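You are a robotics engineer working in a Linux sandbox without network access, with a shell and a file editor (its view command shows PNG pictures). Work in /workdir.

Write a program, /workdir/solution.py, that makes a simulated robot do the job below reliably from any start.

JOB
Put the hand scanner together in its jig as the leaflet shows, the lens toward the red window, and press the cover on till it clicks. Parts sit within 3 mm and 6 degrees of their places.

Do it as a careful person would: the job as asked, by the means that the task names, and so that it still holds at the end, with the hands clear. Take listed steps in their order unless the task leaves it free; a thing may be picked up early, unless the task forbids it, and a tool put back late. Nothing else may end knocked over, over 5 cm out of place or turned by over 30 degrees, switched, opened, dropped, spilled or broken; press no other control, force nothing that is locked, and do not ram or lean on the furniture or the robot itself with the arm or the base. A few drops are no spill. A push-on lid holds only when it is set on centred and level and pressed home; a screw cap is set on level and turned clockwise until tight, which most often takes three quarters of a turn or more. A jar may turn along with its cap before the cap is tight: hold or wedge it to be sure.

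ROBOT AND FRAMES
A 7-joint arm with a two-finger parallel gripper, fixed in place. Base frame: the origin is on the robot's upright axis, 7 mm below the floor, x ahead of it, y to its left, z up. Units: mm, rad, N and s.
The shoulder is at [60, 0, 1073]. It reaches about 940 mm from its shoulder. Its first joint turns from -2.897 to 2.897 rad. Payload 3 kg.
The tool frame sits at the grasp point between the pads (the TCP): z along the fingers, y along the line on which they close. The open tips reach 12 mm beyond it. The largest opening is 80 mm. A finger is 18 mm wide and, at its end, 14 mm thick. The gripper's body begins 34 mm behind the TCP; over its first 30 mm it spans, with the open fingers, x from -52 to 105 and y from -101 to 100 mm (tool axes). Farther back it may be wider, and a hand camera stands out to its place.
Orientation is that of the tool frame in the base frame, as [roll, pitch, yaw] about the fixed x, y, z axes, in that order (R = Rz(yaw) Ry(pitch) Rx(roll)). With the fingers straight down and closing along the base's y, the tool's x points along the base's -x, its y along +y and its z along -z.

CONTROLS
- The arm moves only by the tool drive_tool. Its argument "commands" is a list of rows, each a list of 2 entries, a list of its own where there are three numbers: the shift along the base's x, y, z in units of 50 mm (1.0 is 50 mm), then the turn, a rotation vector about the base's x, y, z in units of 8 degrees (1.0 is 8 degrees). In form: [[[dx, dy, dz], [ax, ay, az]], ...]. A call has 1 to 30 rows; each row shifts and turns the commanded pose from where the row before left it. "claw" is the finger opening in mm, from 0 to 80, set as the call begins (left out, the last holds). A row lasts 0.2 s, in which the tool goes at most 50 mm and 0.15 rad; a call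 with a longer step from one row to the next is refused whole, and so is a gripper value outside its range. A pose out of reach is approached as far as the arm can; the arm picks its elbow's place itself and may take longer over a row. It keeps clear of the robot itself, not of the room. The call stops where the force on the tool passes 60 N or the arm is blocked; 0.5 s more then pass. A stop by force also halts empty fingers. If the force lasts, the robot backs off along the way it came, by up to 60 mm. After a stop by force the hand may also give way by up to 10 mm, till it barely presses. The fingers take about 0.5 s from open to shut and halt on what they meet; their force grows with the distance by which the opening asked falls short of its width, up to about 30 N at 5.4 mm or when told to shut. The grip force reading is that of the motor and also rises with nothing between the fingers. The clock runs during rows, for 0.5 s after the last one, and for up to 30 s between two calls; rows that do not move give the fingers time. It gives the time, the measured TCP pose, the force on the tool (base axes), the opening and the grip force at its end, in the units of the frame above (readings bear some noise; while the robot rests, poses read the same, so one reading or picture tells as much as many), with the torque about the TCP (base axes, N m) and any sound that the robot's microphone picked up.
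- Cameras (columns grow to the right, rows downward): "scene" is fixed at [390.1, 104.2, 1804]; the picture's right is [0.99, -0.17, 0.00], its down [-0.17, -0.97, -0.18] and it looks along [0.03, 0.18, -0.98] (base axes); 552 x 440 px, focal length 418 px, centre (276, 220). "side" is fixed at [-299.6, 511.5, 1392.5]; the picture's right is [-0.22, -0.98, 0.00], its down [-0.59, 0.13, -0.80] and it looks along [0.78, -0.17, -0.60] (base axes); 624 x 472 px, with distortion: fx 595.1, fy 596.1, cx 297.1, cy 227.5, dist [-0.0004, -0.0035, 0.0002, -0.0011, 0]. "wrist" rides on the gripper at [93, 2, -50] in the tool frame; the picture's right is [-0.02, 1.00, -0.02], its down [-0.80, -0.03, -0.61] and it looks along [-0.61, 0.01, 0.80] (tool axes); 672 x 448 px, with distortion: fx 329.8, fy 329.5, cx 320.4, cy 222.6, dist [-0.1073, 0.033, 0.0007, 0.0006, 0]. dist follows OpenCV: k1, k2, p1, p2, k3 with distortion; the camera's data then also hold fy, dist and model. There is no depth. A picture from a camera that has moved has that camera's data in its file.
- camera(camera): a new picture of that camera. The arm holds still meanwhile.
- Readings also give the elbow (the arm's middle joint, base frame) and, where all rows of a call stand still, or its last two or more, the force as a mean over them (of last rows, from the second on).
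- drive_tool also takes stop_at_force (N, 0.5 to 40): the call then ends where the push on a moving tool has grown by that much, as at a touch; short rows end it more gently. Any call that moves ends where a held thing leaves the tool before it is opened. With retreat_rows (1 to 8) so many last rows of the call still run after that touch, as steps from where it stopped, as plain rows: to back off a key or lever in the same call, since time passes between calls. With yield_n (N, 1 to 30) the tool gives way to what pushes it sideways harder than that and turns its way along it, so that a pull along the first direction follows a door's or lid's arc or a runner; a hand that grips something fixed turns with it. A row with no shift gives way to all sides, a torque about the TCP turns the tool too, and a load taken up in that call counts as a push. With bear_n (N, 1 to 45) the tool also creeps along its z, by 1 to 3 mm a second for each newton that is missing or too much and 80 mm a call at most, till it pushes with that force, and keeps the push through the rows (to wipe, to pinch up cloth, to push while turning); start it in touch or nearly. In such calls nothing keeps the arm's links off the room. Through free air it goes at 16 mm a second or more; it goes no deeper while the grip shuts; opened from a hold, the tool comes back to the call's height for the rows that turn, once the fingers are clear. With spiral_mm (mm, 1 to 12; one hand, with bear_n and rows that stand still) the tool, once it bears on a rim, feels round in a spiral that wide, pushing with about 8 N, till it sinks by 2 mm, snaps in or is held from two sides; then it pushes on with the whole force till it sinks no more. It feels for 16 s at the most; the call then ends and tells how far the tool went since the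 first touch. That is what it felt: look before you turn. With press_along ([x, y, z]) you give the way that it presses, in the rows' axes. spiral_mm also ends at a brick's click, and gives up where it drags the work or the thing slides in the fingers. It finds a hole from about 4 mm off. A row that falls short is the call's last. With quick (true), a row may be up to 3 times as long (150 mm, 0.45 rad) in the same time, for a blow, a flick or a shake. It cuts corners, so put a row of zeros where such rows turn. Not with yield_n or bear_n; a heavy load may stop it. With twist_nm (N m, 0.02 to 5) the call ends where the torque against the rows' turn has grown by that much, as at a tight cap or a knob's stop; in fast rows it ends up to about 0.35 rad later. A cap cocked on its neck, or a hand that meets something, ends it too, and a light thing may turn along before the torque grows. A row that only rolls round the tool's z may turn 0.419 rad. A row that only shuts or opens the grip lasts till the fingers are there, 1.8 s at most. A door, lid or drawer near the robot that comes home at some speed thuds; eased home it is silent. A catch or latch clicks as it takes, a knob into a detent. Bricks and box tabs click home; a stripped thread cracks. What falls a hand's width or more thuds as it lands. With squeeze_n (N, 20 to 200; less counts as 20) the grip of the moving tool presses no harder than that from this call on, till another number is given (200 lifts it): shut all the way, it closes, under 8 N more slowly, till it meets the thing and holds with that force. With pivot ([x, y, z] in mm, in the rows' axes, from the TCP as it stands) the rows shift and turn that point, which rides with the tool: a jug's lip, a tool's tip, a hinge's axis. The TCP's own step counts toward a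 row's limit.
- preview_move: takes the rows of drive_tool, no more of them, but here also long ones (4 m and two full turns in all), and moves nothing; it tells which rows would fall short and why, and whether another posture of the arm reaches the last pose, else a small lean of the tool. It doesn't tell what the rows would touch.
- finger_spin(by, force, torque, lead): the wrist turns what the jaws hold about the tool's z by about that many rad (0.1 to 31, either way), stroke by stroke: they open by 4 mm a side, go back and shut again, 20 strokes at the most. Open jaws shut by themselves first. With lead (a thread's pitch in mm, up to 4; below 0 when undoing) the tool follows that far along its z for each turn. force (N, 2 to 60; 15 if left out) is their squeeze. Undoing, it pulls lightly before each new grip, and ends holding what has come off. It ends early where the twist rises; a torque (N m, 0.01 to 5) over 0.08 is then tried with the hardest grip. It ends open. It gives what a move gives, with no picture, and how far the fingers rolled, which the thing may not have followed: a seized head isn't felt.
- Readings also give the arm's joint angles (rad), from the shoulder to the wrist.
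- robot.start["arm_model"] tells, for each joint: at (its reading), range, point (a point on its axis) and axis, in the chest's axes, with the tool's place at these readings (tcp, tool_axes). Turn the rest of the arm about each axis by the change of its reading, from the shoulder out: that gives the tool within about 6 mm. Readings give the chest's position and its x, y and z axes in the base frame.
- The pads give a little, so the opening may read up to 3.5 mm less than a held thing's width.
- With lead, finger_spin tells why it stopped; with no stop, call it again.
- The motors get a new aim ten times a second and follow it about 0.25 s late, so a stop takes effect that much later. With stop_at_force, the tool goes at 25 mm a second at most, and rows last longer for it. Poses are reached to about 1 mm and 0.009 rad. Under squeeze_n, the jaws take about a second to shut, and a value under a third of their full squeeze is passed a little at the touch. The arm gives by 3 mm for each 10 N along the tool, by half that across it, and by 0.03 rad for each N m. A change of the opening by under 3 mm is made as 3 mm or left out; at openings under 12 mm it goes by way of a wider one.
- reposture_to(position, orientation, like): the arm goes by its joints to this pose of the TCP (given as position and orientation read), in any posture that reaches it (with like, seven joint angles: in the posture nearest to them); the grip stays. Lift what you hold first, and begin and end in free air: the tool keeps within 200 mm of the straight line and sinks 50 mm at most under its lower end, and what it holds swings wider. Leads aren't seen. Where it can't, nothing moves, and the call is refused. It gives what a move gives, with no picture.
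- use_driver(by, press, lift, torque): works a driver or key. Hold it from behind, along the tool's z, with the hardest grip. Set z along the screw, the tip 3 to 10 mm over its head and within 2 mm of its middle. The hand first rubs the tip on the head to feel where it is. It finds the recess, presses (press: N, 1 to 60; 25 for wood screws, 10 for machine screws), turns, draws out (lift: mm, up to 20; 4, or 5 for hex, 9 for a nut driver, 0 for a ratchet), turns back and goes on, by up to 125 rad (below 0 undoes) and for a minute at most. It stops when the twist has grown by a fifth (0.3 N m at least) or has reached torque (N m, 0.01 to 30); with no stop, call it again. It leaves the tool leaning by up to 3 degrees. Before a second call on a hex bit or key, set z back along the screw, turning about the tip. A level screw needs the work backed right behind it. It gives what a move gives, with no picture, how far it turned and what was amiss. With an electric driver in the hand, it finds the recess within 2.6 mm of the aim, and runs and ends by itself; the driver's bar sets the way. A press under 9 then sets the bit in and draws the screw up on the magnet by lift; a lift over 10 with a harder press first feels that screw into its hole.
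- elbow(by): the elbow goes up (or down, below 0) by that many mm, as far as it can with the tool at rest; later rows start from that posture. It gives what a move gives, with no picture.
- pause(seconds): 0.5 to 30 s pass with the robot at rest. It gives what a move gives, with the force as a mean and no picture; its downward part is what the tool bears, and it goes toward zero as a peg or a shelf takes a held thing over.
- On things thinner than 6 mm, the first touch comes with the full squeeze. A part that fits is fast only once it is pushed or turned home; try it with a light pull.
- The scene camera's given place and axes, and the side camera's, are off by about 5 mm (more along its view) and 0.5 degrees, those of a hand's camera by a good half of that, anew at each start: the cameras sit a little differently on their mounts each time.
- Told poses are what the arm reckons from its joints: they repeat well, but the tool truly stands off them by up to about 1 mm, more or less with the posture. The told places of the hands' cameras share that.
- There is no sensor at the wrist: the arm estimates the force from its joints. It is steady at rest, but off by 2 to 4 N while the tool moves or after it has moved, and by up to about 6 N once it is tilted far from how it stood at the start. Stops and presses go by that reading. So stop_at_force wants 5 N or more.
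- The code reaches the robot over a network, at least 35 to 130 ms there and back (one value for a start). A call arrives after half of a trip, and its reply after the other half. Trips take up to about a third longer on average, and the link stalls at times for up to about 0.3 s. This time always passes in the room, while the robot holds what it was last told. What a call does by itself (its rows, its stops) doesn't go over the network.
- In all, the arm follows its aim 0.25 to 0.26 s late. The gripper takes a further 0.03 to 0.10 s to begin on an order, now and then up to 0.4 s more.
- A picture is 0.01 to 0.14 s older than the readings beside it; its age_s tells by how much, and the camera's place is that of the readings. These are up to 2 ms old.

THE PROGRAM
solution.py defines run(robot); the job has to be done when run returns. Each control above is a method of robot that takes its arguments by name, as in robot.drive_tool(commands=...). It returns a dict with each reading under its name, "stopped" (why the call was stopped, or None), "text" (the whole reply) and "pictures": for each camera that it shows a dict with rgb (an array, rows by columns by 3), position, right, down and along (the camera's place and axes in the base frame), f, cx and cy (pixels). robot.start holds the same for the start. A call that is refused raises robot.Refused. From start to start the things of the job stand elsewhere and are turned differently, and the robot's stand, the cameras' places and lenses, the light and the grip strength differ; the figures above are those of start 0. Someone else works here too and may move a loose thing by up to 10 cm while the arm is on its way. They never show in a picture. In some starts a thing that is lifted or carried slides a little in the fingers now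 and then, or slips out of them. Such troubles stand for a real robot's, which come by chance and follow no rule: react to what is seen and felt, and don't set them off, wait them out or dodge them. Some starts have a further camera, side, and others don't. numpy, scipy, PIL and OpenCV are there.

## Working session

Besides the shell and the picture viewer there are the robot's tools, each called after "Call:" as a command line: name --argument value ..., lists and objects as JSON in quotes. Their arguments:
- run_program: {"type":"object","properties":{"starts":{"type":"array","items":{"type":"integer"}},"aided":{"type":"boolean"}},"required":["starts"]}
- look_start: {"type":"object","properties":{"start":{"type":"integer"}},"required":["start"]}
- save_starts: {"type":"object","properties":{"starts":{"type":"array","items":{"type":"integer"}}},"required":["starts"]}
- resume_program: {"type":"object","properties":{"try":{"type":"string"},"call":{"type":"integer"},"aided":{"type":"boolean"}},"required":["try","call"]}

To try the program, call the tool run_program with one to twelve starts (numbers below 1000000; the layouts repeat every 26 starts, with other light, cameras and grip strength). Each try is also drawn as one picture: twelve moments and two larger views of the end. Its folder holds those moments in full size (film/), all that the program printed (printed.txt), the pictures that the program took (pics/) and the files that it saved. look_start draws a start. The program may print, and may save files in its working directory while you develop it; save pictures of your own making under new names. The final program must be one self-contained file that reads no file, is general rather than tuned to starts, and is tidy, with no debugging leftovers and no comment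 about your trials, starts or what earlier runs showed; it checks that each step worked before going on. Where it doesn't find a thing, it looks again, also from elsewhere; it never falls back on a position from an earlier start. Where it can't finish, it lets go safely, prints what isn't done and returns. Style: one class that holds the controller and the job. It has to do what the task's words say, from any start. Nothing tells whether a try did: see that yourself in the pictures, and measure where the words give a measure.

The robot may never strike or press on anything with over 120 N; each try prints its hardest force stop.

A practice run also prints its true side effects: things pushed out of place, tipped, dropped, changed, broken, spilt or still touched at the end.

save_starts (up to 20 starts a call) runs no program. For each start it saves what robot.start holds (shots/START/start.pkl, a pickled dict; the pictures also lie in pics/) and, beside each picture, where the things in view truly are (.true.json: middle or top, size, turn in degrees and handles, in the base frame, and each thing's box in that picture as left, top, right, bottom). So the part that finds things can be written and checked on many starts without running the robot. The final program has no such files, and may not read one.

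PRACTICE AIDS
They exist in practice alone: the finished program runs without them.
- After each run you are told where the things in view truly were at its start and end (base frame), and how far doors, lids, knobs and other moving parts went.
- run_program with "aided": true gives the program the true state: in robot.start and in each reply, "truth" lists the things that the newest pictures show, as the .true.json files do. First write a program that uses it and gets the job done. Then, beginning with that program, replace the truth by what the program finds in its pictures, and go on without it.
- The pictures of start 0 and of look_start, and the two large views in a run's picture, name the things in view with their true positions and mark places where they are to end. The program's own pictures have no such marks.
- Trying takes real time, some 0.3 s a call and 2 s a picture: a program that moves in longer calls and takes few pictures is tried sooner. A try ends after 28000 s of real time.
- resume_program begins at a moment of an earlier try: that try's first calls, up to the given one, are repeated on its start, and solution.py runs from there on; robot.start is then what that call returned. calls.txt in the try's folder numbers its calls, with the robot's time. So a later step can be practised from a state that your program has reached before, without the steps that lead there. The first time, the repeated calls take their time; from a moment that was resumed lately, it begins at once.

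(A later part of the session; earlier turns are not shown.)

```bash
cd /workdir; sed -n 1,120p src/f_job.py
```

```text
# ----------------------------------------------------------------------------------- the job

class Assembler:
    """Drives the arm and does the job. A step that did not work raises RuntimeError."""

    def __init__(self, robot):
        start = robot.start
        self.robot, self.arm, self.chest = robot, start['arm_model'], twist(start['chest position'])
        self.shoulder = carry(self.chest, self.arm['point'][0])
        self.errors, self.pressed, self.clicked = np.zeros(13), set(), False
        self.note(start)
        self.aim = self.told
        self.bracket = inverse(self.told) @ make_view(start['pictures']['wrist']).told
        self.jig = self.size = self.bench = self.white = self.held = None
        self.shapes, self.grips, self.fixtures, self.poses = {}, {}, {}, {}
        self.lost, self.taken, self.tries = {}, [], dict.fromkeys(ORDER, 0)

    # ------------------------------------------------------------------------------- moving

    def listen(self, reply):
        self.clicked |= any(sound in str(reply.get('heard')) for sound in ('snap', 'click'))
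        return reply

    def note(self, reply):
        self.reply = self.listen(reply)
        self.axes = joint_axes(self.arm, self.chest, reply['joint angles'])
        self.told = twist(reply['position'], Rotation.from_euler('xyz', reply['orientation']).as_rotvec())

    @property
    def tool(self):
        return arm_error(self.axes, self.errors) @ self.told

    @property
    def force(self):
        return np.linalg.norm(self.reply['contact_force'])

    @property
    def opening(self):
        return self.reply['grip_width']

    @property
    def ahead(self):
        """The heading from the bench's front to its back."""
        return yaw_of(self.jig) + PI / 2

    def posture(self, tool):
        """A tool pose as position, lean and heading, the heading counted as the last joint can turn."""
        lean = unit(np.cross((0, 0, -1), tool[:3, 2])) * tilt_of(tool @ DOWN)
        easy = math.atan2(*(tool[:3, 3] - self.shoulder)[1::-1]) - np.mean(self.arm['range'][6])
        return np.r_[tool[:3, 3], lean[:2], easy + wrap(yaw_of(twist(turn=-lean) @ tool @ DOWN) - easy)]

    @staticmethod
    def steps(start, end, stride):
        """Tool poses from one posture to another, a row apart."""
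        count = math.ceil(max(np.linalg.norm((end - start)[:3]), 320 * np.linalg.norm((end - start)[3:])) / stride)
        return [twist(p[:3], (*p[3:5], 0)) @ planar(yaw=p[5]) @ DOWN for p in np.linspace(start, end, count + 1)[1:]]

    @staticmethod
    def rows(aims):
        return [[((b - a)[:3, 3] / 50).tolist(), (turn_between(a, b) / math.radians(8)).tolist()]
                for a, b in zip(aims, aims[1:])]

    def follow(self, aims, settle=0, **options):
        """Commands these told poses row by row. Gives why the arm stopped early, if it did."""
        aims, stopped = [self.aim, *aims], ''
        aims += aims[-1:] * max(settle, len(aims) < 2)
        while len(aims) > 1 and not stopped:
            part, aims = aims[:31], aims[30:]
            self.note(self.robot.drive_tool(commands=self.rows(part), **options))
            self.aim = part[-1]
            stopped = self.reply['stopped'] or ('out of reach' if 'out of reach' in self.reply['text'] else '')
            if stopped:
                way = unit((part[-1] - part[0])[:3, 3])
                self.aim = nudged(part[0], way * (way @ (self.told - part[0])[:3, 3]))
            distance, angle = gap(self.aim, self.told)
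            if 'measured' in stopped or (distance > 3 or angle > 0.02) and (stopped or self.force < 6):
                self.aim = self.told
            if self.held and ('left the tool' in stopped or self.opening < 0.7):
                before = part[max(0, np.argmin([gap(aim, self.told)[0] for aim in part]) - 2)]
                name, self.lost[self.held.name], self.held = self.held.name, before @ self.held.pose, None
                raise RuntimeError(f'the {name} slipped out of the fingers')
        return stopped

    def shift(self, by, stride=30, **options):
        return self.follow(self.steps(self.posture(self.aim), self.posture(nudged(self.aim, by)), stride), **options)

    def move(self, goal, stride=30, **options):
        told = self.told @ inverse(self.tool) @ goal
        return self.follow(self.steps(self.posture(self.aim), self.posture(told), stride), **options)

    def centre(self, goal, carried=UPRIGHT):
        """Brings a pose that the tool carries slowly to a goal, and trims what it is off sideways."""
        self.move(goal @ inverse(carried), 8, settle=2)
        for _ in range(3):
            miss = (goal - self.tool @ carried)[:3, 3]
            if np.abs(miss[:2]).max() > 0.6:
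                self.shift(np.round(miss) * (1, 1, 0), settle=1)

    def sink(self, depth, force):
        """Goes down slowly till the push has grown by a force, at most by depth, and eases off."""
        stopped = self.shift((0, 0, -depth), np.clip(depth / 29, 1, 1.5), stop_at_force=force)
        if (self.told - self.aim)[2, 3] > 1.5:
            self.shift((0, 0, (self.told - self.aim)[2, 3]), 5)
        return stopped

    def touch(self, point):
        """Sets the shut fingertips down on a point. Gives whether they met something."""
        self.travel(planar(*point, self.ahead) @ planar(z=TIP + 15) @ DOWN, claw=0)
        return self.sink(27, 6)

    def set_claw(self, opening):
        return self.follow([], 3, claw=float(np.clip(opening, 0, 80)))

    def wrist(self, tool):
        """The wrist's pose when the arm lies in one plane with the tool: x outward, z as the tool's."""
        x, y, _ = carry(inverse(tool), self.shoulder)
        return tool @ planar(z=-207, yaw=math.atan2(-y, -x)) @ planar(x=-88)
```

```bash
cd /workdir; sed -n 345,512p src/f_job.py
```

```text
            self.say('calibrated', _, self.errors[:3], jig[2, 3], (jig - self.jig)[:3, 3])  # DEV
            self.jig, change = jig, jig @ inverse(self.jig)
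            self.poses = {name: change @ pose for name, pose in self.poses.items()}
            self.fixtures = {name: (shape, change @ pose) for name, (shape, pose) in self.fixtures.items()}
        self.surveyed()  # DEV

    def floor(self, point):
        """The height of the bare surface under a point."""
        for name in ('jig', 'tray'):
            if name in self.fixtures:
                shape, pose = self.fixtures[name]
                if (np.abs(carry(inverse(pose), point))[:2] < shape.half[:2]).all():
                    return pose[2, 3] + shape.blocks[0][:, 2].max()
        return self.jig[2, 3]

    def screens(self, name):
        return self.things(name, 'bench', 'wall', 'left', 'right')

    def forget(self, name):
        self.lost[name] = self.poses.pop(name)

    def take_stock(self, views):
        """Gives up the loose parts that these views show to be gone, and looks for all missing ones."""
        for name, pose in list(self.poses.items()):
            shape, screens = self.shapes[name], self.screens(name)
            shares = [(paint_match(view, shape, pose, screens), view) for view in views]
            clear = [view for share, view in shares if share is not None]
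            if clear: self.say('still', name, [share for share, _ in shares if share is not None], fit_pose(clear, shape, pose, LYING, screens)[1])  # DEV
            if (clear and (name == 'shell' or not self.seated(name)) and max(share or 0 for share, _ in shares) < 0.75
                    and fit_pose(clear, shape, pose, LYING, screens)[1] < 0.35):
                self.say('GONE', name)  # DEV
                self.forget(name)
        for name in ('shell', 'cover', *SMALL):
            if name not in self.poses:
                self.find(name, views)

    def find(self, name, views):
        """Takes the likeliest pose that the views give for a part, if it is likely enough. Places off
        the bench or far from where it was lost count for less."""
        def rated(match, pose):
            middle = carry(pose, shape.middle)
            place = carry(inverse(self.jig), middle)[:2]
            astray = math.dist(place, np.clip(place, *self.bench))
            astray += 0 if last is None else max(0, math.dist(middle, carry(last, shape.middle)) - 130)
            return match - min(astray / 250, 0.15) - (match > 0.5 and spill(views, shape, pose)), pose

        def best_of(places, *known):
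            return max([*known, *itertools.starmap(rated, places)], key=lambda place: place[0])

        shape, screens, last, seat = self.shapes[name], self.screens(name), self.lost.get(name), self.seats(name)[0]
        match, pose = best_of(find_part(views, shape, seat, self.floor, screens))
        if match <= 0.8 and name == 'module':
            match, pose = best_of(find_part(views, shape, seat, self.floor, screens, by_colour=False), (match, pose))
        if match <= 0.8 and last is not None and len(views) > 2:
            self.say('askew', name, match)  # DEV
            for count, place in enumerate(find_askew(views, shape, last, self.jig[2, 3], screens)):
                match, pose = best_of([place], (match, pose))
                if match > 0.8 and count >= 15:
                    break
        self.say('found', name, match, self.off(name, pose), math.degrees(tilt_of(pose)))  # DEV
        if match > (0.7 if last is not None and len(views) == 3 else 0.55):
            if name == 'window' and last is not None:
                pose = toppled_from(shape, pose, last)
            self.poses[name] = label_up(views, shape, pose, screens) if name == 'battery' else pose
            self.show(views[-1], name, pose)  # DEV
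            self.lost.pop(name, None)

    def search(self, *wanted):
        """Looks where parts were lost, and all over the bench till the wanted ones are found."""
        def look_round(spot, distance, headings, tilt=0.6):
            return [self.look_at(np.r_[spot[:2], self.jig[2, 3] + 15], distance, heading, tilt) for heading in headings]

        for name, last in list(self.lost.items()):
            views = []
            for how in ((250, (-1.2, 1.2, 0)), (220, (0.6, 2.4, -0.6), 0.3)):
                if name in self.lost:
                    views += look_round(carry(last, self.shapes[name].middle), *how)
                    self.take_stock(views)
        for x, y in ((0, 0), (-200, -50), (-360, -50), (-330, 150), (200, -50), (360, -50), (330, 150)):
            if not self.poses.keys() >= set(wanted):
                self.take_stock(look_round(carry(self.jig, (x, y, 0)), 280, (-0.7, 0.7)))

    def refit(self, name, views, slack=LEANING, fresh=1):
        """Follows a part from where it was into the last so many views, unless it is out of their
        sight, and sharpens its pose with all."""
        shape, screens, fits = self.shapes[name], self.screens(name), []
        starts = [self.poses[name]]
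        if edge_length(views[-fresh:], shape, starts[0], screens) < shape.radius:
            self.say('out of sight', name)  # DEV
            return
        slotted = name == 'window' and gap(starts[0], self.seats(name)[0])[0] < 8
        if slotted:
            starts = [self.seats(name)[0] @ twist(turn=(0, lean, 0)) for lean in np.linspace(-0.27, 0.27, 7)]
        for pose in starts:
            pose = best_nudge(views[-fresh:], shape, pose, flat_nudges(3, 3 / shape.radius), screens)
            pose = fit_pose(views, shape, pose, slack if len(views) > 1 else LYING, screens)[0]
            match = fit_pose(views[-fresh:], shape, pose, LYING, screens, spreads=(0.8,))[1]
            fits.append((match + 0.3 * paint_share(views, shape, pose, screens), match, pose))
        _, match, pose = max(fits, key=lambda fit: fit[0])
        self.say('refit', name, match, paint_match(views[-1], shape, pose, screens), (pose - self.poses[name])[:3, 3], math.degrees(tilt_of(pose)), 'spill', spill(views, shape, pose))  # DEV
        self.show(views[-1], name, pose)  # DEV
        self.fits = fits  # DEV
        colourless = tilt_of(pose) < 0.5 and paint_share(views, shape, pose, screens, unseen=1) < 0.1
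        if match - spill(views, shape, pose) < (0.7 if colourless else 0.42):
            self.forget(name)
            raise RuntimeError(f'the {name} is not where it was')
        self.poses.update({rider: pose @ inverse(starts[0]) @ self.poses[rider] for rider in self.riders(name)})
        self.poses[name] = self.in_slot(pose) if slotted else pose

    def in_slot(self, pose):
        """The window's pose as it follows from its top edge, for its foot doesn't show in the slot."""
        seat, height = self.seats('window')[0], 2 * self.shapes['window'].middle[2]
        top = carry(inverse(seat) @ pose, (0, 0, height))
        lean = (top[0] - np.clip(top[0], -2 * self.size, 2 * self.size)) / (height - self.size * SEATS['window'][4])
        return seat @ planar(*top, yaw_of(inverse(seat) @ pose)) @ twist(turn=(0, lean, 0)) @ planar(z=-height)

    def refit_held(self, view):
        """Measures how the held part lies in the fingers. Where it matches less well than it did, it
        may have slid or swung between them."""
        held, fits = self.held, []
        if held.rough:
            return
        shape, screens, before = self.shapes[held.name], self.screens(held.name), view.tool @ held.pose
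        edge_on = held.name == 'window' and abs(held.pose[1, 0]) > 0.7
        length = edge_length([view], shape, before, screens)
        for swing, slide in itertools.product((0, 4, -4, 10, -10, 16, -16), (0, 12)):
            guess = raised(view.tool @ twist(turn=(0, swing / shape.radius, 0)) @ held.pose, -slide)
            pose, match = (fit_edge_on(view, shape, guess, screens) if edge_on else
                           fit_held(view, shape, guess, screens, swing))
            shown = min(1, edge_length([view], shape, pose, screens) / (1 + length))
            colour = 0.3 * paint_share([view], shape, pose, screens) - spill([view], shape, pose)
            fits.append((match * shown + colour - 0.05 * bool(fits) - 0.4 * gap(pose, before)[1], match, pose))
            if edge_on or len(fits) == 1 and match > 0.88 * (held.match or 0.65) and gap(pose, before)[1] < 0.06:
                break
        _, match, pose = max(fits, key=lambda fit: fit[0])
        self.say('held', held.name, match, len(fits), (inverse(view.tool) @ pose - held.pose)[:3, 3], np.degrees(turn_between(held.pose, inverse(view.tool) @ pose)))  # DEV
        self.show(view, held.name, pose)  # DEV
        if match < max(0.33 + 0.07 * (held.name in SMALL), 0.6 * held.match):
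            held.rough = True
            raise RuntimeError(f'the {held.name} does not lie in the fingers as it should')
        held.pose, held.match = inverse(view.tool) @ pose, held.match or match

    # ----------------------------------------------------------------------------- planning

    def seats(self, name):
        """The poses in which a part is home: two if it is the same either way round."""
        x, y, z, yaw, _ = SEATS[name]
        seat = self.jig if name == 'shell' else self.seats('shell')[0]
        if name != 'shell' and 'shell' in self.poses and gap(seat, self.poses['shell'])[0] < 30:
            seat = self.poses['shell']
        seat = seat @ planar(*self.size * np.array([x, y, z]), yaw)
        return [seat, seat @ planar(yaw=PI)] if name in ('window', 'battery') else [seat]

    def seated(self, name, above=0.0):
        """Whether a part is in its seat, or up to so far above it."""
        if name not in self.poses:
            return False
        middle, pose = self.shapes[name].middle, self.poses[name]
        seat = min(self.seats(name), key=lambda seat: gap(seat, pose)[1])
        miss = carry(pose, middle) - carry(seat, middle)
        miss[2] -= np.clip(miss[2], 0, above)
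        play = math.radians((5 if name in SMALL else 1.5) + above / 3)
        return np.linalg.norm(miss / (2.5, 2.5, 3)) < 1 and gap(seat, pose)[1] < play

    def riders(self, name):
        """The parts that sit in this one."""
        return [other for other in SMALL if name == 'shell' and self.seated(other)]
```

```bash
cd /workdir; sed -n 655,936p src/f_job.py
```

```text
    def in_the_way(self, name):
        """The loose parts that lie where this one has to go."""
        needed = [(self.shapes[name], raised(self.seats(name)[0], height)) for height in (0, 20)]
        return [other for other, pose in self.poses.items() if other != name and not self.seated(other)
                and any(clearance(space, (self.shapes[other], pose)) < 4 for space in needed)]

    # ----------------------------------------------------------------------------- handling

    def pick(self, name, plan):
        """Looks at the part on the way down to it, grips it and lifts it."""
        grip, views = plan.grip, []
        self.taken.append(self.poses[name] @ grip.approach)
        if name == 'window':
            facing = wrap(2 * (yaw_of(inverse(self.jig) @ self.poses[name]) - PI / 2)) / 2
            views.append(self.look_at(self.poses[name][:3, 3], 210, facing / 2, 0.75))
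            self.refit(name, views)
        for height in (110, 50):
            above = raised(self.poses[name] @ grip.approach, height)
            self.travel(above, claw=80 if self.room_at(above, 80) > 5 else float(plan.opening))
            views.append(self.snap())
            self.refit(name, views)
        known = dict(self.poses)
        self.take_stock(views[-2:])
        if any(self.poses.get(other) is not known.get(other) for other in ORDER):
            raise RuntimeError(f'something near the {name} has been moved')
        tool = self.poses[name] @ grip.approach
        self.move(nudged(tool, 30 * self.way_up(tool)), claw=float(plan.opening), settle=2)
        if self.move(tool, 5, stop_at_force=6, settle=2):
            raise RuntimeError(f'the hand met something on its way to the {name}')
        if grip.shallow and not self.sink(7, 6):
            raise RuntimeError(f'the fingers did not get down beside the {name}')
        self.refit(name, [*views, self.snap()])
        blocked = self.set_claw(0)
        self.say('grip', self.opening, grip.width, self.reply['gripper_force'], self.reply['contact_force'])  # DEV
        if blocked or not max(1, grip.width - 4.5) < self.opening < grip.span + 2.5:
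            self.set_claw(plan.opening)
            self.forget(name)
            raise RuntimeError(f'the fingers did not close on the {name}')
        for rider in self.riders(name):
            del self.poses[rider]
        pose = inverse(self.tool) @ self.poses.pop(name)
        self.held = Record(name=name, pose=inverse(grip.hold) if grip.rough else pose, rough=grip.rough, match=0.0,
                           width=max(grip.width, self.opening))
        if self.rise():
            raise RuntimeError(f'the {name} did not come up')
        self.refit_held(self.snap())

    def let_go(self):
        """Opens just enough and goes straight up."""
        self.set_claw(max(self.held.width + 5, 12))
        held, self.held = self.held, None
        self.poses[held.name] = self.tool @ held.pose
        self.rise()
        if held.rough:
            self.forget(held.name)

    def lower(self, goal, depth, beyond=6):
        """Takes the held part gently down onto a pose, trimming its course till it is within depth
        of it. Gives how far above that pose it came to rest."""
        self.centre(raised(goal, depth + 3), self.held.pose)
        self.say('aimed', (inverse(goal) @ self.tool @ self.held.pose)[:3, 3], np.degrees(turn_between(goal, self.tool @ self.held.pose)))  # DEV
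        self.sink(self.height_over(goal) + beyond, 6)
        self.say('lowered', (inverse(goal) @ self.tool @ self.held.pose)[:3, 3], bool(self.reply['stopped']), self.reply['contact_force'])  # DEV
        return self.height_over(goal)

    def height_over(self, goal):
        return (self.tool @ self.held.pose - goal)[2, 3]

    def drag(self, name):
        """Draws a part that can't be gripped toward the bench's front, with the fingertips on its top.
        Gives whether there was room for that."""
        def blocked(distance):
            pose = nudged(self.poses[name], distance * way + (0, 0, 3))
            return (distance > 120 or carry(inverse(self.jig) @ pose, shape.middle)[1] < self.bench[0, 1] + 60
                    or any(clearance((shape, pose), thing) < 2 for thing in self.screens(name))
                    or self.crowding(nudged(plan.tool, distance * way), [0], self.things(name))[0] == math.inf)

        shape, plan, way = self.shapes[name], self.plan_drag(name), -self.jig[:3, 1]
        distance = plan is not NO_PLAN and next(filter(blocked, itertools.count(5, 5))) - 5
        if distance < 20:
            return False
        self.say('drag', name, plan.cost, distance, math.degrees(tilt_of(plan.tool @ DOWN)), self.strain(plan.tool))  # DEV
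        self.travel(raised(plan.tool, 20), claw=0)
        self.sink(32, 6)
        self.say('touch', self.tool[2, 3] - plan.tool[2, 3], self.reply['contact_force'])  # DEV
        self.forget(name)
        if abs(self.tool[2, 3] - plan.tool[2, 3]) > 8:
            raise RuntimeError(f'the fingertips did not come down on the {name}')
        self.shift((0, 0, (self.told - self.aim)[2, 3] - 2.5), settle=2)
        self.shift(distance * way, 3)
        self.say('dragged', self.tool[2, 3] - plan.tool[2, 3], self.reply['contact_force'])  # DEV
        self.lost[name] = nudged(self.lost[name], distance * way / 2)
        self.shift((0, 0, 50), 10)
        self.search(name)
        return True

    def set_aside(self, name):
        """Moves a part into the open, where it is easier to take. Gives whether there was a way."""
        plan = self.plan_aside(name)
        if plan is NO_PLAN:
            return self.drag(name)
        self.say('aside', name, plan.cost, (inverse(self.jig) @ plan.goal)[:3, 3], plan.grip.width, plan.grip.rough, math.degrees(tilt_of(self.poses[name] @ plan.grip.hold @ DOWN)), math.degrees(tilt_of(plan.goal)))  # DEV
        self.pick(name, plan)
        self.travel(raised(plan.goal, 12) @ inverse(self.held.pose))
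        self.refit_held(self.snap())
        self.lower(plan.goal, 0)
        self.held.rough = True
        self.let_go()
        self.search(name)
        return True

    def make_room(self, name):
        """Sets aside a part or, failing that, the nearest of the loose parts that crowd it."""
        def distance(other):
            return clearance((self.shapes[other], self.poses[other]), (self.shapes[name], self.poses[name]), 90)

        crowd = [other for other in self.poses if other != name and not self.seated(other) and distance(other) < 90]
        if not any(map(self.set_aside, [name, *sorted(crowd, key=distance)])):
            self.forget(name)
            raise RuntimeError(f'there is no way to take the {name} as it lies')

    def insert(self, name, plan):
        """Takes the held part to its seat, lets it in and looks whether it sits."""
        depth, views = self.size * SEATS[name][4], []
        way = np.argmin([gap(seat, plan.goal)[1] for seat in self.seats(name)])
        for height in (depth + 27, depth + 9):
            self.travel(raised(self.seats(name)[way], height) @ inverse(self.held.pose))
            views.append(self.snap())
            self.refit_held(views[-1])
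            views[-1].screens.append((self.shapes[name], self.tool @ self.held.pose))
            if name != 'shell':
                self.refit('shell', views, SITTING)
        for miss in ((0, 0), (0.7, 0), (-0.7, 0), (0, 0.7), (0, -0.7), (1.4, 0), (-1.4, 0)):
            goal = nudged(self.seats(name)[way], self.tool[:3, :2] @ miss + (0, 0, plan.drop))
            height = self.lower(goal, depth - plan.drop, 0 if plan.drop else 6)
            if not plan.drop and 1.5 < height < (depth + 1 if name == 'battery' else depth - 3):
                force = 32 if name == 'battery' and tilt_of(self.tool @ DOWN) < 0.1 else 16
                self.sink(height + force / 2 + 3, force)
                self.say('pushed', (inverse(goal) @ self.tool @ self.held.pose)[:3, 3], self.reply['contact_force'])  # DEV
            self.refit_held(self.snap())
            if self.height_over(goal) < (depth - 3 if name in PUSH_FITS else 2 if plan.drop else 3.5):
                break
        else:
            raise RuntimeError(f'the {name} does not go in')
        self.let_go()
        self.poses[name] = raised(self.poses[name], -plan.drop)
        self.inspect(name)

    def inspect(self, name):
        point = carry(self.poses[name], self.shapes[name].middle)
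        views = [self.look_at(point, 185 if name in SMALL else 215, heading, 0.6) for heading in (-0.5, 0.9)]
        self.refit(name, views, fresh=2)
        self.say('sits', name, [(inverse(seat) @ self.poses[name])[:3, 3] for seat in self.seats(name)[:1]], math.degrees(min(gap(seat, self.poses[name])[1] for seat in self.seats(name))), self.seated(name), self.off(name, self.poses[name]))  # DEV

    def right_window(self):
        """Pinches the window upright in its slot, by the corner that stands clear of the module."""
        seat = self.seats('window')[0]
        side = carry(inverse(seat) @ self.poses['module'], self.shapes['module'].corners)[:, 1].min()
        tabs = carry(inverse(seat) @ self.poses['shell'], self.shapes['shell'].corners)[:, 2].max()
        above = seat @ planar(0, side - 10.3, tabs + TIP + 20, PI / 2) @ DOWN
        self.travel(above, claw=32)
        self.centre(above)
        if self.sink(18, 6):
            raise RuntimeError('the hand met something beside the window')
        self.set_claw(0)
        self.say('pinched', self.opening, self.reply['contact_force'])  # DEV
        self.set_claw(14)
        self.shift((0, 0, 25), 8)
        self.inspect('window')

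    def press(self, name):
        """Pushes a part home with the fingertips, harder and harder, till it clicks or the push is firm."""
        for spot in PUSH_FITS[name]:
            if not self.touch(carry(self.poses[name], self.size * np.array(spot))):
                self.forget(name)
                raise RuntimeError(f'the {name} is not there to be pressed')
            for _ in range(20):
                if self.force < (15 if self.clicked else 50):
                    self.shift((0, 0, -2), 1, settle=1)
            self.say('pressed', self.tool[2, 3] - TIP - carry(self.seats(name)[0], self.size * np.array(spot))[2], self.reply['contact_force'], self.clicked)  # DEV
            self.shift((0, 0, 20 + (self.told - self.aim)[2, 3]), 8)
            if self.clicked:
                break
        self.pressed.add(name)
        self.inspect(name)

    # --------------------------------------------------------------------------- step by step

    def done(self, name):
        if name == 'cover':
            return name in self.pressed and self.clicked
        return name in self.pressed and self.seated(name, 2) if name in PUSH_FITS else self.seated(name)

    @property
    def due(self):
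        """The first part in the leaflet's order that is not done."""
        return next((name for name in ORDER if not self.done(name)), None)

    def ready_for_cover(self):
        """Looks whether all parts still sit before the cover hides them."""
        middle = carry(self.jig, self.size * np.array([10, 30, 30]))
        views = [self.look_at(middle, 220, heading, tilt) for heading, tilt in ((-0.6, 0.5), (0.9, 0.5))]
        self.refit('shell', views, SITTING, 3)
        for name in SMALL:
            self.refit(name, views, fresh=3)
        return all(map(self.done, ORDER[:-1]))

    def advance(self, name):
        """Brings a part one step nearer to being done."""
        self.unwind()
        self.search(name)
        if name not in self.poses:
            self.tries[name] += 4
            raise RuntimeError(f'the {name} is nowhere to be seen')
        if (name == 'battery' or name == 'cover' and name not in self.pressed) and self.seated(name, SEATS[name][4]):
            self.press(name)
            return
        if name == 'window' and gap(self.poses[name], self.seats(name)[0])[0] < 4:
            self.right_window()
            return
        if name == 'cover' and not self.seated(name, SEATS[name][4]) and not self.ready_for_cover():
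            return
        self.pressed.discard(name)
        self.clicked = False
        for other in self.in_the_way(name)[:1]:
            self.make_room(other)
            return
        plan = self.plan_home(name, self.poses[name])
        if plan is NO_PLAN or name == 'cover' and self.seated(name, SEATS[name][4]):
            self.make_room(name)
            return
        self.say('PLAN', name, plan.cost, plan.grip.width, plan.opening, plan.drop, plan.grip.hold[:3, 3], math.degrees(tilt_of(plan.grip.hold @ DOWN)), math.degrees(yaw_of(inverse(self.jig) @ plan.goal @ plan.grip.hold @ DOWN)))  # DEV
        self.pick(name, plan)
        self.insert(name, plan)

    def back_off(self):
        """Takes the hand up, and sets down in the open what it still holds."""
        if not self.held:
            self.shift((0, 0, max(0, self.jig[2, 3] + 100 - self.aim[2, 3])), 10)
            return
        self.rise()
        self.shift((0, 0, 10 * self.held.rough))
        pose, grip = self.tool @ self.held.pose, Record(hold=inverse(self.held.pose), width=self.held.width)
        plan = Record(cost=0, grip=grip, start=pose, goal=pose)
        plan = self.plan_place(self.held.name, pose, [plan], lambda goal: gap(goal, pose)[1])
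        if plan is not NO_PLAN:
            self.travel(raised(plan.goal, 25) @ grip.hold)
        self.put_down()

    def put_down(self):
        """Sets down what the hand holds right where it is."""
        if self.held:
            self.sink(self.tool[2, 3] - self.jig[2, 3], 6)
            self.held.rough = True
            self.let_go()
            self.shift((0, 0, 40))

    def attempt(self, step, *arguments):
        """Runs a step. Gives whether it worked."""
        try:
            step(*arguments)
            return True
        except (RuntimeError, ValueError, cv2.error, self.robot.Refused) as trouble:
            print(f'Trouble: {trouble}.')
            self.say('TROUBLE', trouble)  # DEV
            return False

    def work(self):
        """Takes the parts in the leaflet's order, and goes back to an earlier one if that no longer sits."""
        if any(self.attempt(self.survey) for _ in range(3)):
            while self.due and max(self.tries.values()) < 16:
                self.tries[self.due] += 1
                if self.held or not self.attempt(self.advance, self.due):
                    if not self.attempt(self.back_off):
                        self.attempt(self.put_down)
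        self.attempt(self.put_down)
        missing = [name for name in ORDER if not self.done(name)]
        print(f'Not done: {", ".join(missing)} not home.' if missing else 'Done: the scanner is together.')


def run(robot):
    Assembler(robot).work()
```

```bash
cd /workdir; grep -n "^def \|^[A-Z_]* = " src/[a-e]_*.py; sed -n '/^def fit_held/,/^def [a-z_]*(.*XXX/p' src/c_edges.py | head -80
```

```text
src/a_geom.py:17:PI = math.pi
src/a_geom.py:22:def wrap(angle):
src/a_geom.py:26:def unit(v):
src/a_geom.py:30:def twist(shift=(0, 0, 0), turn=(0, 0, 0)):
src/a_geom.py:38:def planar(x=0.0, y=0.0, z=0.0, yaw=0.0):
src/a_geom.py:43:def inverse(pose):
src/a_geom.py:50:def carry(pose, points):
src/a_geom.py:54:def nudged(pose, shift=(0, 0, 0), turn=(0, 0, 0)):
src/a_geom.py:61:def raised(pose, height):
src/a_geom.py:65:def yaw_of(pose):
src/a_geom.py:69:def tilt_of(pose):
src/a_geom.py:73:def turn_between(a, b):
src/a_geom.py:77:def gap(a, b):
src/a_geom.py:82:def lattice(*axes):
src/a_geom.py:88:def rectangle(x, y, length, width, yaw=0.0):
src/a_geom.py:93:def circle(x, y, radius, sides=20):
src/a_geom.py:98:def inset(outline, by):
src/a_geom.py:107:def level(outline, z):
src/a_geom.py:111:def prism(outline, low, high):
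src/a_geom.py:115:def walls(outline, thickness, low, high, draft=0.0):
src/a_geom.py:127:def rounded_box(size, radius):
src/a_geom.py:133:def block_edges(hull):
src/a_geom.py:142:def make_shape(bodies, prints=(), spacing=1.5):
src/a_geom.py:183:def hidden_by(shape, pose, eye, points):
src/a_geom.py:202:def clearance(first, second, enough=15.0):
src/b_draw.py:5:OUTLINE = np.array([(68.5, 34.6), (68.5, 92.5), (-38.8, 92.5), (-56.2, 75.3), (-56.2, 49.9), (-43.4, 30.0),
src/b_draw.py:7:HANDLE_YAW = math.radians(-13.8)
src/b_draw.py:8:PLATE_TOP = 8.0
src/b_draw.py:9:LEAFLET_LEAN = math.radians(18)
src/b_draw.py:10:POSTS = [(69.4, 43.8, 14.3, 0), (69.4, 81.5, 14.3, 0), (57.6, 92.75, 12.8, 90), (-25.8, 92.75, 16.1, 90),
src/b_draw.py:13:SMALL = ('module', 'window', 'board', 'battery', 'trigger')
src/b_draw.py:14:ORDER = ('shell', *SMALL, 'cover')
src/b_draw.py:17:def jig_drawing():
src/b_draw.py:26:def shell_drawing():
src/b_draw.py:47:def cover_drawing():
src/b_draw.py:55:def module_drawing():
src/b_draw.py:62:def board_drawing():
src/b_draw.py:69:def trigger_drawing():
src/b_draw.py:74:def tray_drawing():
src/b_draw.py:79:def make_shapes(size):
src/b_draw.py:95:def box(low, high, spacing=40):
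src/b_draw.py:99:def leaflet_shape(width):
src/b_draw.py:105:FINGER_VEIL = make_shape([[prism(rectangle(0, 7, 23, 19), -11, 14),
src/b_draw.py:107:FINGER = make_shape([[prism(rectangle(0, 7, 18, 14), -8, 12.5)],
src/b_draw.py:110:HAND = make_shape([[np.vstack([level(rectangle(0, 0, 40, 202), -34), prism(rectangle(0, 2, 64, 205), -100, -75)])],
src/b_draw.py:115:WRIST = make_shape([[np.vstack([prism(circle(0, 0, 56, 12), -100, 50),
src/c_edges.py:3:def make_view(picture):
src/c_edges.py:14:def joint_axes(model, chest, angles):
src/c_edges.py:23:def arm_error(axes, errors):
src/c_edges.py:31:def camera_pose(view, errors):
src/c_edges.py:37:def project(view, points):
src/c_edges.py:51:def sight_lines(view, pixels):
src/c_edges.py:57:def on_level(view, pixels, z):
src/c_edges.py:62:def in_picture(view, pixels, margin=3):
src/c_edges.py:67:def read(image, pixels):
src/c_edges.py:72:def silhouette(view, blocks, pose):
src/c_edges.py:80:def plan_view(view, image, frame, half, step):
src/c_edges.py:93:def seen_edges(view, shape, pose, others=()):
src/c_edges.py:115:def edge_profiles(edges, reach):
src/c_edges.py:135:def nearest_edges(edges, spread):
src/c_edges.py:143:def twist_rows(edges, origin):
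src/c_edges.py:147:def edges_in(views, shape, pose, others):
src/c_edges.py:152:def edge_length(views, shape, pose, others):
src/c_edges.py:156:def best_nudge(views, shape, pose, nudges, others=(), blur=1.0):
src/c_edges.py:173:def fit_pose(views, shape, pose, slack, others=(), prior=None, spreads=(2.5, 1.8, 1.2, 1.0, 0.8)):
src/d_find.py:3:def guess_jig(view, bench):
src/d_find.py:38:def rough_calibration(guesses):
src/d_find.py:53:def calibrate(views, pose, size, errors, touches=()):
src/e_parts.py:3:def median_colour(view, points):
src/e_parts.py:7:def find_line(view, image, frame, start, end, axis, places, signed=False):
src/e_parts.py:20:def find_bench(left, middle, right, jig, size):
src/e_parts.py:33:def find_leaflet(views, jig, size, bench, white):
src/e_parts.py:56:def find_tray(views, shape, jig, bench):
src/e_parts.py:78:COLOURS = {'module': [(38, 68, 0.55), (40, 68, 0.4)], 'window': [(-25, 19, 0.5), (-30, 24, 0.42)],
src/e_parts.py:82:ON_SIDE = [twist(turn=(way * PI / 2, 0, 0)) for way in (1, -1)]
src/e_parts.py:83:ON_END = [twist(turn=(0, way * PI / 2, 0)) for way in (1, -1)]
src/e_parts.py:84:ON_FLANK = [ON_SIDE[0] @ planar(yaw=math.radians(yaw)) for yaw in (0, -175, -97, 45)]
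src/e_parts.py:85:ON_BUZZER = [twist(turn=turn) for turn in ((2.11, 0, 0), (-2.3, 0, 0), (0, 2.26, 0), (0, -2.26, 0))]
src/e_parts.py:87:RESTS = {**dict.fromkeys(('shell', 'cover'), [UPRIGHT, UPSIDE_DOWN]), 'window': [UPRIGHT, ON_END[0]],
src/e_parts.py:90:HALF_WAY = {**dict.fromkeys(('shell', 'cover'), ON_SIDE), **dict.fromkeys(('module', 'battery'), ON_SIDE + ON_END),
src/e_parts.py:96:def paint_of(view, name, pale=True):
src/e_parts.py:106:def standing_out(view, others):
src/e_parts.py:116:def paint_match(view, shape, pose, others=()):
src/e_parts.py:131:def paint_share(views, shape, pose, others, unseen=0):
src/e_parts.py:136:def spill(views, shape, pose):
src/e_parts.py:146:def standing(shape, rest, x, y, z, yaw):
src/e_parts.py:152:def blobs_of(mask, convex):
src/e_parts.py:161:def guess_poses(view, shape, blocks, mask, floor):
src/e_parts.py:190:def flat_nudges(reach, turn):
src/e_parts.py:196:def turned_about(pose, point, *turns):
src/e_parts.py:203:def toppled_from(shape, pose, last):
src/e_parts.py:209:def short_of(shape, rest, start):
src/e_parts.py:216:def right_way_round(views, shape, pose, floor, others):
src/e_parts.py:229:def label_up(views, shape, pose, others):
src/e_parts.py:248:def find_part(views, shape, seat, floor, others, by_colour=True):
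src/e_parts.py:266:def paint_votes(views, name, points, others):
src/e_parts.py:285:def find_askew(views, shape, last, floor, others):
src/e_parts.py:325:def fit_held(view, shape, guess, others, swung):
src/e_parts.py:341:def fit_edge_on(view, shape, guess, others):
src/e_parts.py:360:SEATS = {'shell': (0, 0, PLATE_TOP, 0, 16), 'module': (27.7, 63.5, 3.0, 0, 12.5), 'window': (60.0, 63.5, 3.0, 0, 11.5),
src/e_parts.py:364:PUSH_FITS = {'battery': [(0, 0, 39.5)], 'cover': [(-15, 25, 24.8), (15, 63, 24.8), (-38, -44, 26.1)]}
src/e_parts.py:365:TIP = 12.0
src/e_parts.py:366:SAG = 10.0
src/e_parts.py:367:BENCH_HEIGHT = 740.0
src/e_parts.py:368:CLUTTER = 40.0
src/e_parts.py:369:DOWN = np.diag([-1.0, 1.0, -1.0, 1.0])
src/e_parts.py:370:NO_PLAN = Record(cost=math.inf)
src/e_parts.py:373:def changed(record, **fields):
src/e_parts.py:377:def cheapest(plans):
src/e_parts.py:381:def grip_faces(name):
src/e_parts.py:407:def make_grips(name, size):
src/e_parts.py:432:def rough_grips(shape, grips, pose):
```

```bash
cd /workdir; sed -n 150,270p src/f_job.py
```

```text
    def room_at(self, tool, opening):
        """The least distance of the hand and its load from anything else."""
        moving, things = [*self.limbs(tool), *self.fingers(tool, opening)], self.things('left', 'right')
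        if self.held:
            moving.append((self.shapes[self.held.name], tool @ self.held.pose))
        return min((clearance(a, b) for a in moving for b in things), default=15)

    def route(self, corners, opening, ends, reach):
        """Tool poses along the lines between some postures, each lifted as little as leaves room and,
        if asked, is within reach. Less room will do near ends that have less. None if there is no way."""
        def fits(tool, margin=0):
            near_ends = (room + 0.3 * math.dist(tool[:2, 3], end[:2, 3]) for end, room in ends)
            return (self.room_at(tool, opening) >= min(10 if self.held else 14, *near_ends) - margin
                    and (margin or not reach or self.strain(tool) < math.inf))

        line, heights = [tool for a, b in zip(corners, corners[1:]) for tool in self.steps(a, b, 10)], []
        for tool in line:
            heights.append(next((tool[2, 3] + lift for lift in range(0, 200, 6) if fits(raised(tool, lift))), None))
            if heights[-1] is None:
                return None
        way = [corners[0], *map(self.posture, line)]
        apart = np.abs(np.arange(len(way))[:, None] - np.arange(len(way)))
        heights = np.add(heights, min(SAG, math.dist(corners[0][:2], corners[-1][:2]) / 3) if self.held else 0)
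        lifts = (np.r_[corners[0][2], heights] - 10 * np.maximum(apart - 2, 0)).max(1) - np.array(way)[:, 2]
        way = [way[0], *(way + np.outer(lifts, np.eye(6)[2])), way[-1]]
        route = [tool for a, b in zip(way, way[1:]) for tool in self.steps(a, b, 15)]
        return route if all(fits(tool, 2) for tool in route) else None

    def can_follow(self, route):
        """Whether the joints, as they stand now, would take the tool all along a route."""
        rows = self.rows([self.tool, *route[::-1 - len(route) // 30][::-1]])
        return not rows or 'fall short' not in self.robot.preview_move(commands=rows)['text']

    def best_route(self, goal, opening):
        """The plainest and lowest way to a pose that keeps clear of everything, if there is one."""
        start, end = self.posture(self.tool), self.posture(goal)
        ends = [(self.tool, self.room_at(self.tool, opening) - 1), (goal, max(self.room_at(goal, opening), 0) - 1)]
        for reach, lean, front in itertools.product((True, False), (1, 0.4), (math.inf, -20, -90)):
            corners = [start, start.copy(), end.copy(), end]
            for corner in corners[1:3]:
                corner[2] = min(start[2], end[2]) if self.held else corner[2]
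                corner[:3] -= self.jig[:3, 1] * max(0, carry(inverse(self.jig), corner[:3])[1] - front)
                corner[3:5] *= lean
            route = self.route(corners, opening, ends, reach)
            if route is not None and self.can_follow(route):
                if not reach: self.say('tight route')  # DEV
                return route
        return None

    def travel(self, *goals, **options):
        """Goes to the first of some poses to which there is a way."""
        opening = options.get('claw', self.opening)
        if opening > self.opening + 3 and self.room_at(self.tool, opening) < 3:
            self.travel(*goals)
            self.set_claw(opening)
            return
        for goal in goals:
            route = self.best_route(goal, opening)
            if route is not None:
                break
        else:
            raise RuntimeError('there is no clear way for the hand')
        back = self.told @ inverse(self.tool)
        if self.held:
            options['stop_at_force'] = 15
        stopped = self.follow([back @ tool for tool in route[::-2 if self.held else -3][::-1]], 2, **options)
        distance, angle = gap(self.tool, goal)
        if distance > 8 or angle > 0.06:
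            raise RuntimeError(f'the arm did not get where it was sent ({stopped})')

    def unwind(self):
        """Brings the arm back into one upright plane, high in free air, if it has twisted far out of it."""
        if np.abs(self.reply['joint angles'])[[2, 4]].max() < 0.6:
            return
        goal = self.jig @ planar(0, -100, 220, PI / 2) @ DOWN
        self.say('unwind', self.reply['joint angles'])  # DEV
        self.attempt(self.travel, goal)
        for _ in range(30):
            if (goal - self.tool)[2, 3] > 20:
                self.shift((0, 0, (goal - self.tool)[2, 3]))
        upright = [math.atan2(*(goal[:3, 3] - self.shoulder)[1::-1]), 0, 0, 2.4, 0, 0.8, 0]
        self.note(self.robot.reposture_to(position=goal[:3, 3].tolist(), like=upright,
                                          orientation=Rotation.from_matrix(goal[:3, :3]).as_euler('xyz').tolist()))
        self.aim = self.told

    @staticmethod
    def way_up(tool):
        """The most upward way that is square to the line on which the fingers close."""
        return unit(np.cross(tool[:3, 1], np.cross((0, 0, 1), tool[:3, 1])))

    def rise(self):
        """Goes up till the hand and its load are clear."""
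        way = UPRIGHT[:3, 2] if self.held else self.way_up(self.tool)
        clear = (by for by in range(12, 60, 3) if self.room_at(nudged(self.tool, by * way), self.opening) > 10)
        return self.shift(next(clear, 60) * way, 5, settle=2)

    # ------------------------------------------------------------------------------ looking

    def snap(self):
        view = make_view(self.listen(self.robot.camera(camera='wrist'))['pictures']['wrist'])
        self.told = view.told @ inverse(self.bracket)
        view.axes, view.tool = self.axes, self.tool
        view.screens = self.fingers(self.tool, self.opening, FINGER_VEIL)
        return self.develop(view)

    def develop(self, view):
        """Gives a view its true pose, its colours, and the mask of where loose parts may show."""
        view.pose = camera_pose(view, self.errors)
        if self.bench is not None:
            view.tones = cv2.cvtColor(np.float32(view.image / self.white), cv2.COLOR_RGB2HSV)
            rows, columns = (np.arange(1.5, count, 4) for count in view.image.shape[:2])
            spots = on_level(view, lattice(rows, columns)[:, ::-1], self.jig[2, 3] + 12)
            places = carry(inverse(self.jig), spots)[:, :2]
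            free = ((places > self.bench[0] - (150, 20)) & (places < self.bench[1] + (150, 40))).all(1)
            for shape, pose in (*view.screens, self.fixtures['leaflet'], self.fixtures['jig']):
                free &= ~hidden_by(shape, pose, view.pose[:3, 3], spots)
            view.open = cv2.resize(np.uint8(free.reshape(len(rows), -1)), view.image.shape[1::-1]) > 0
        return view

    def look_at(self, point, distance, heading=0.0, tilt=0.65):
        """A picture of a point, looking so far from straight down and turned so far from the jig's y."""
```

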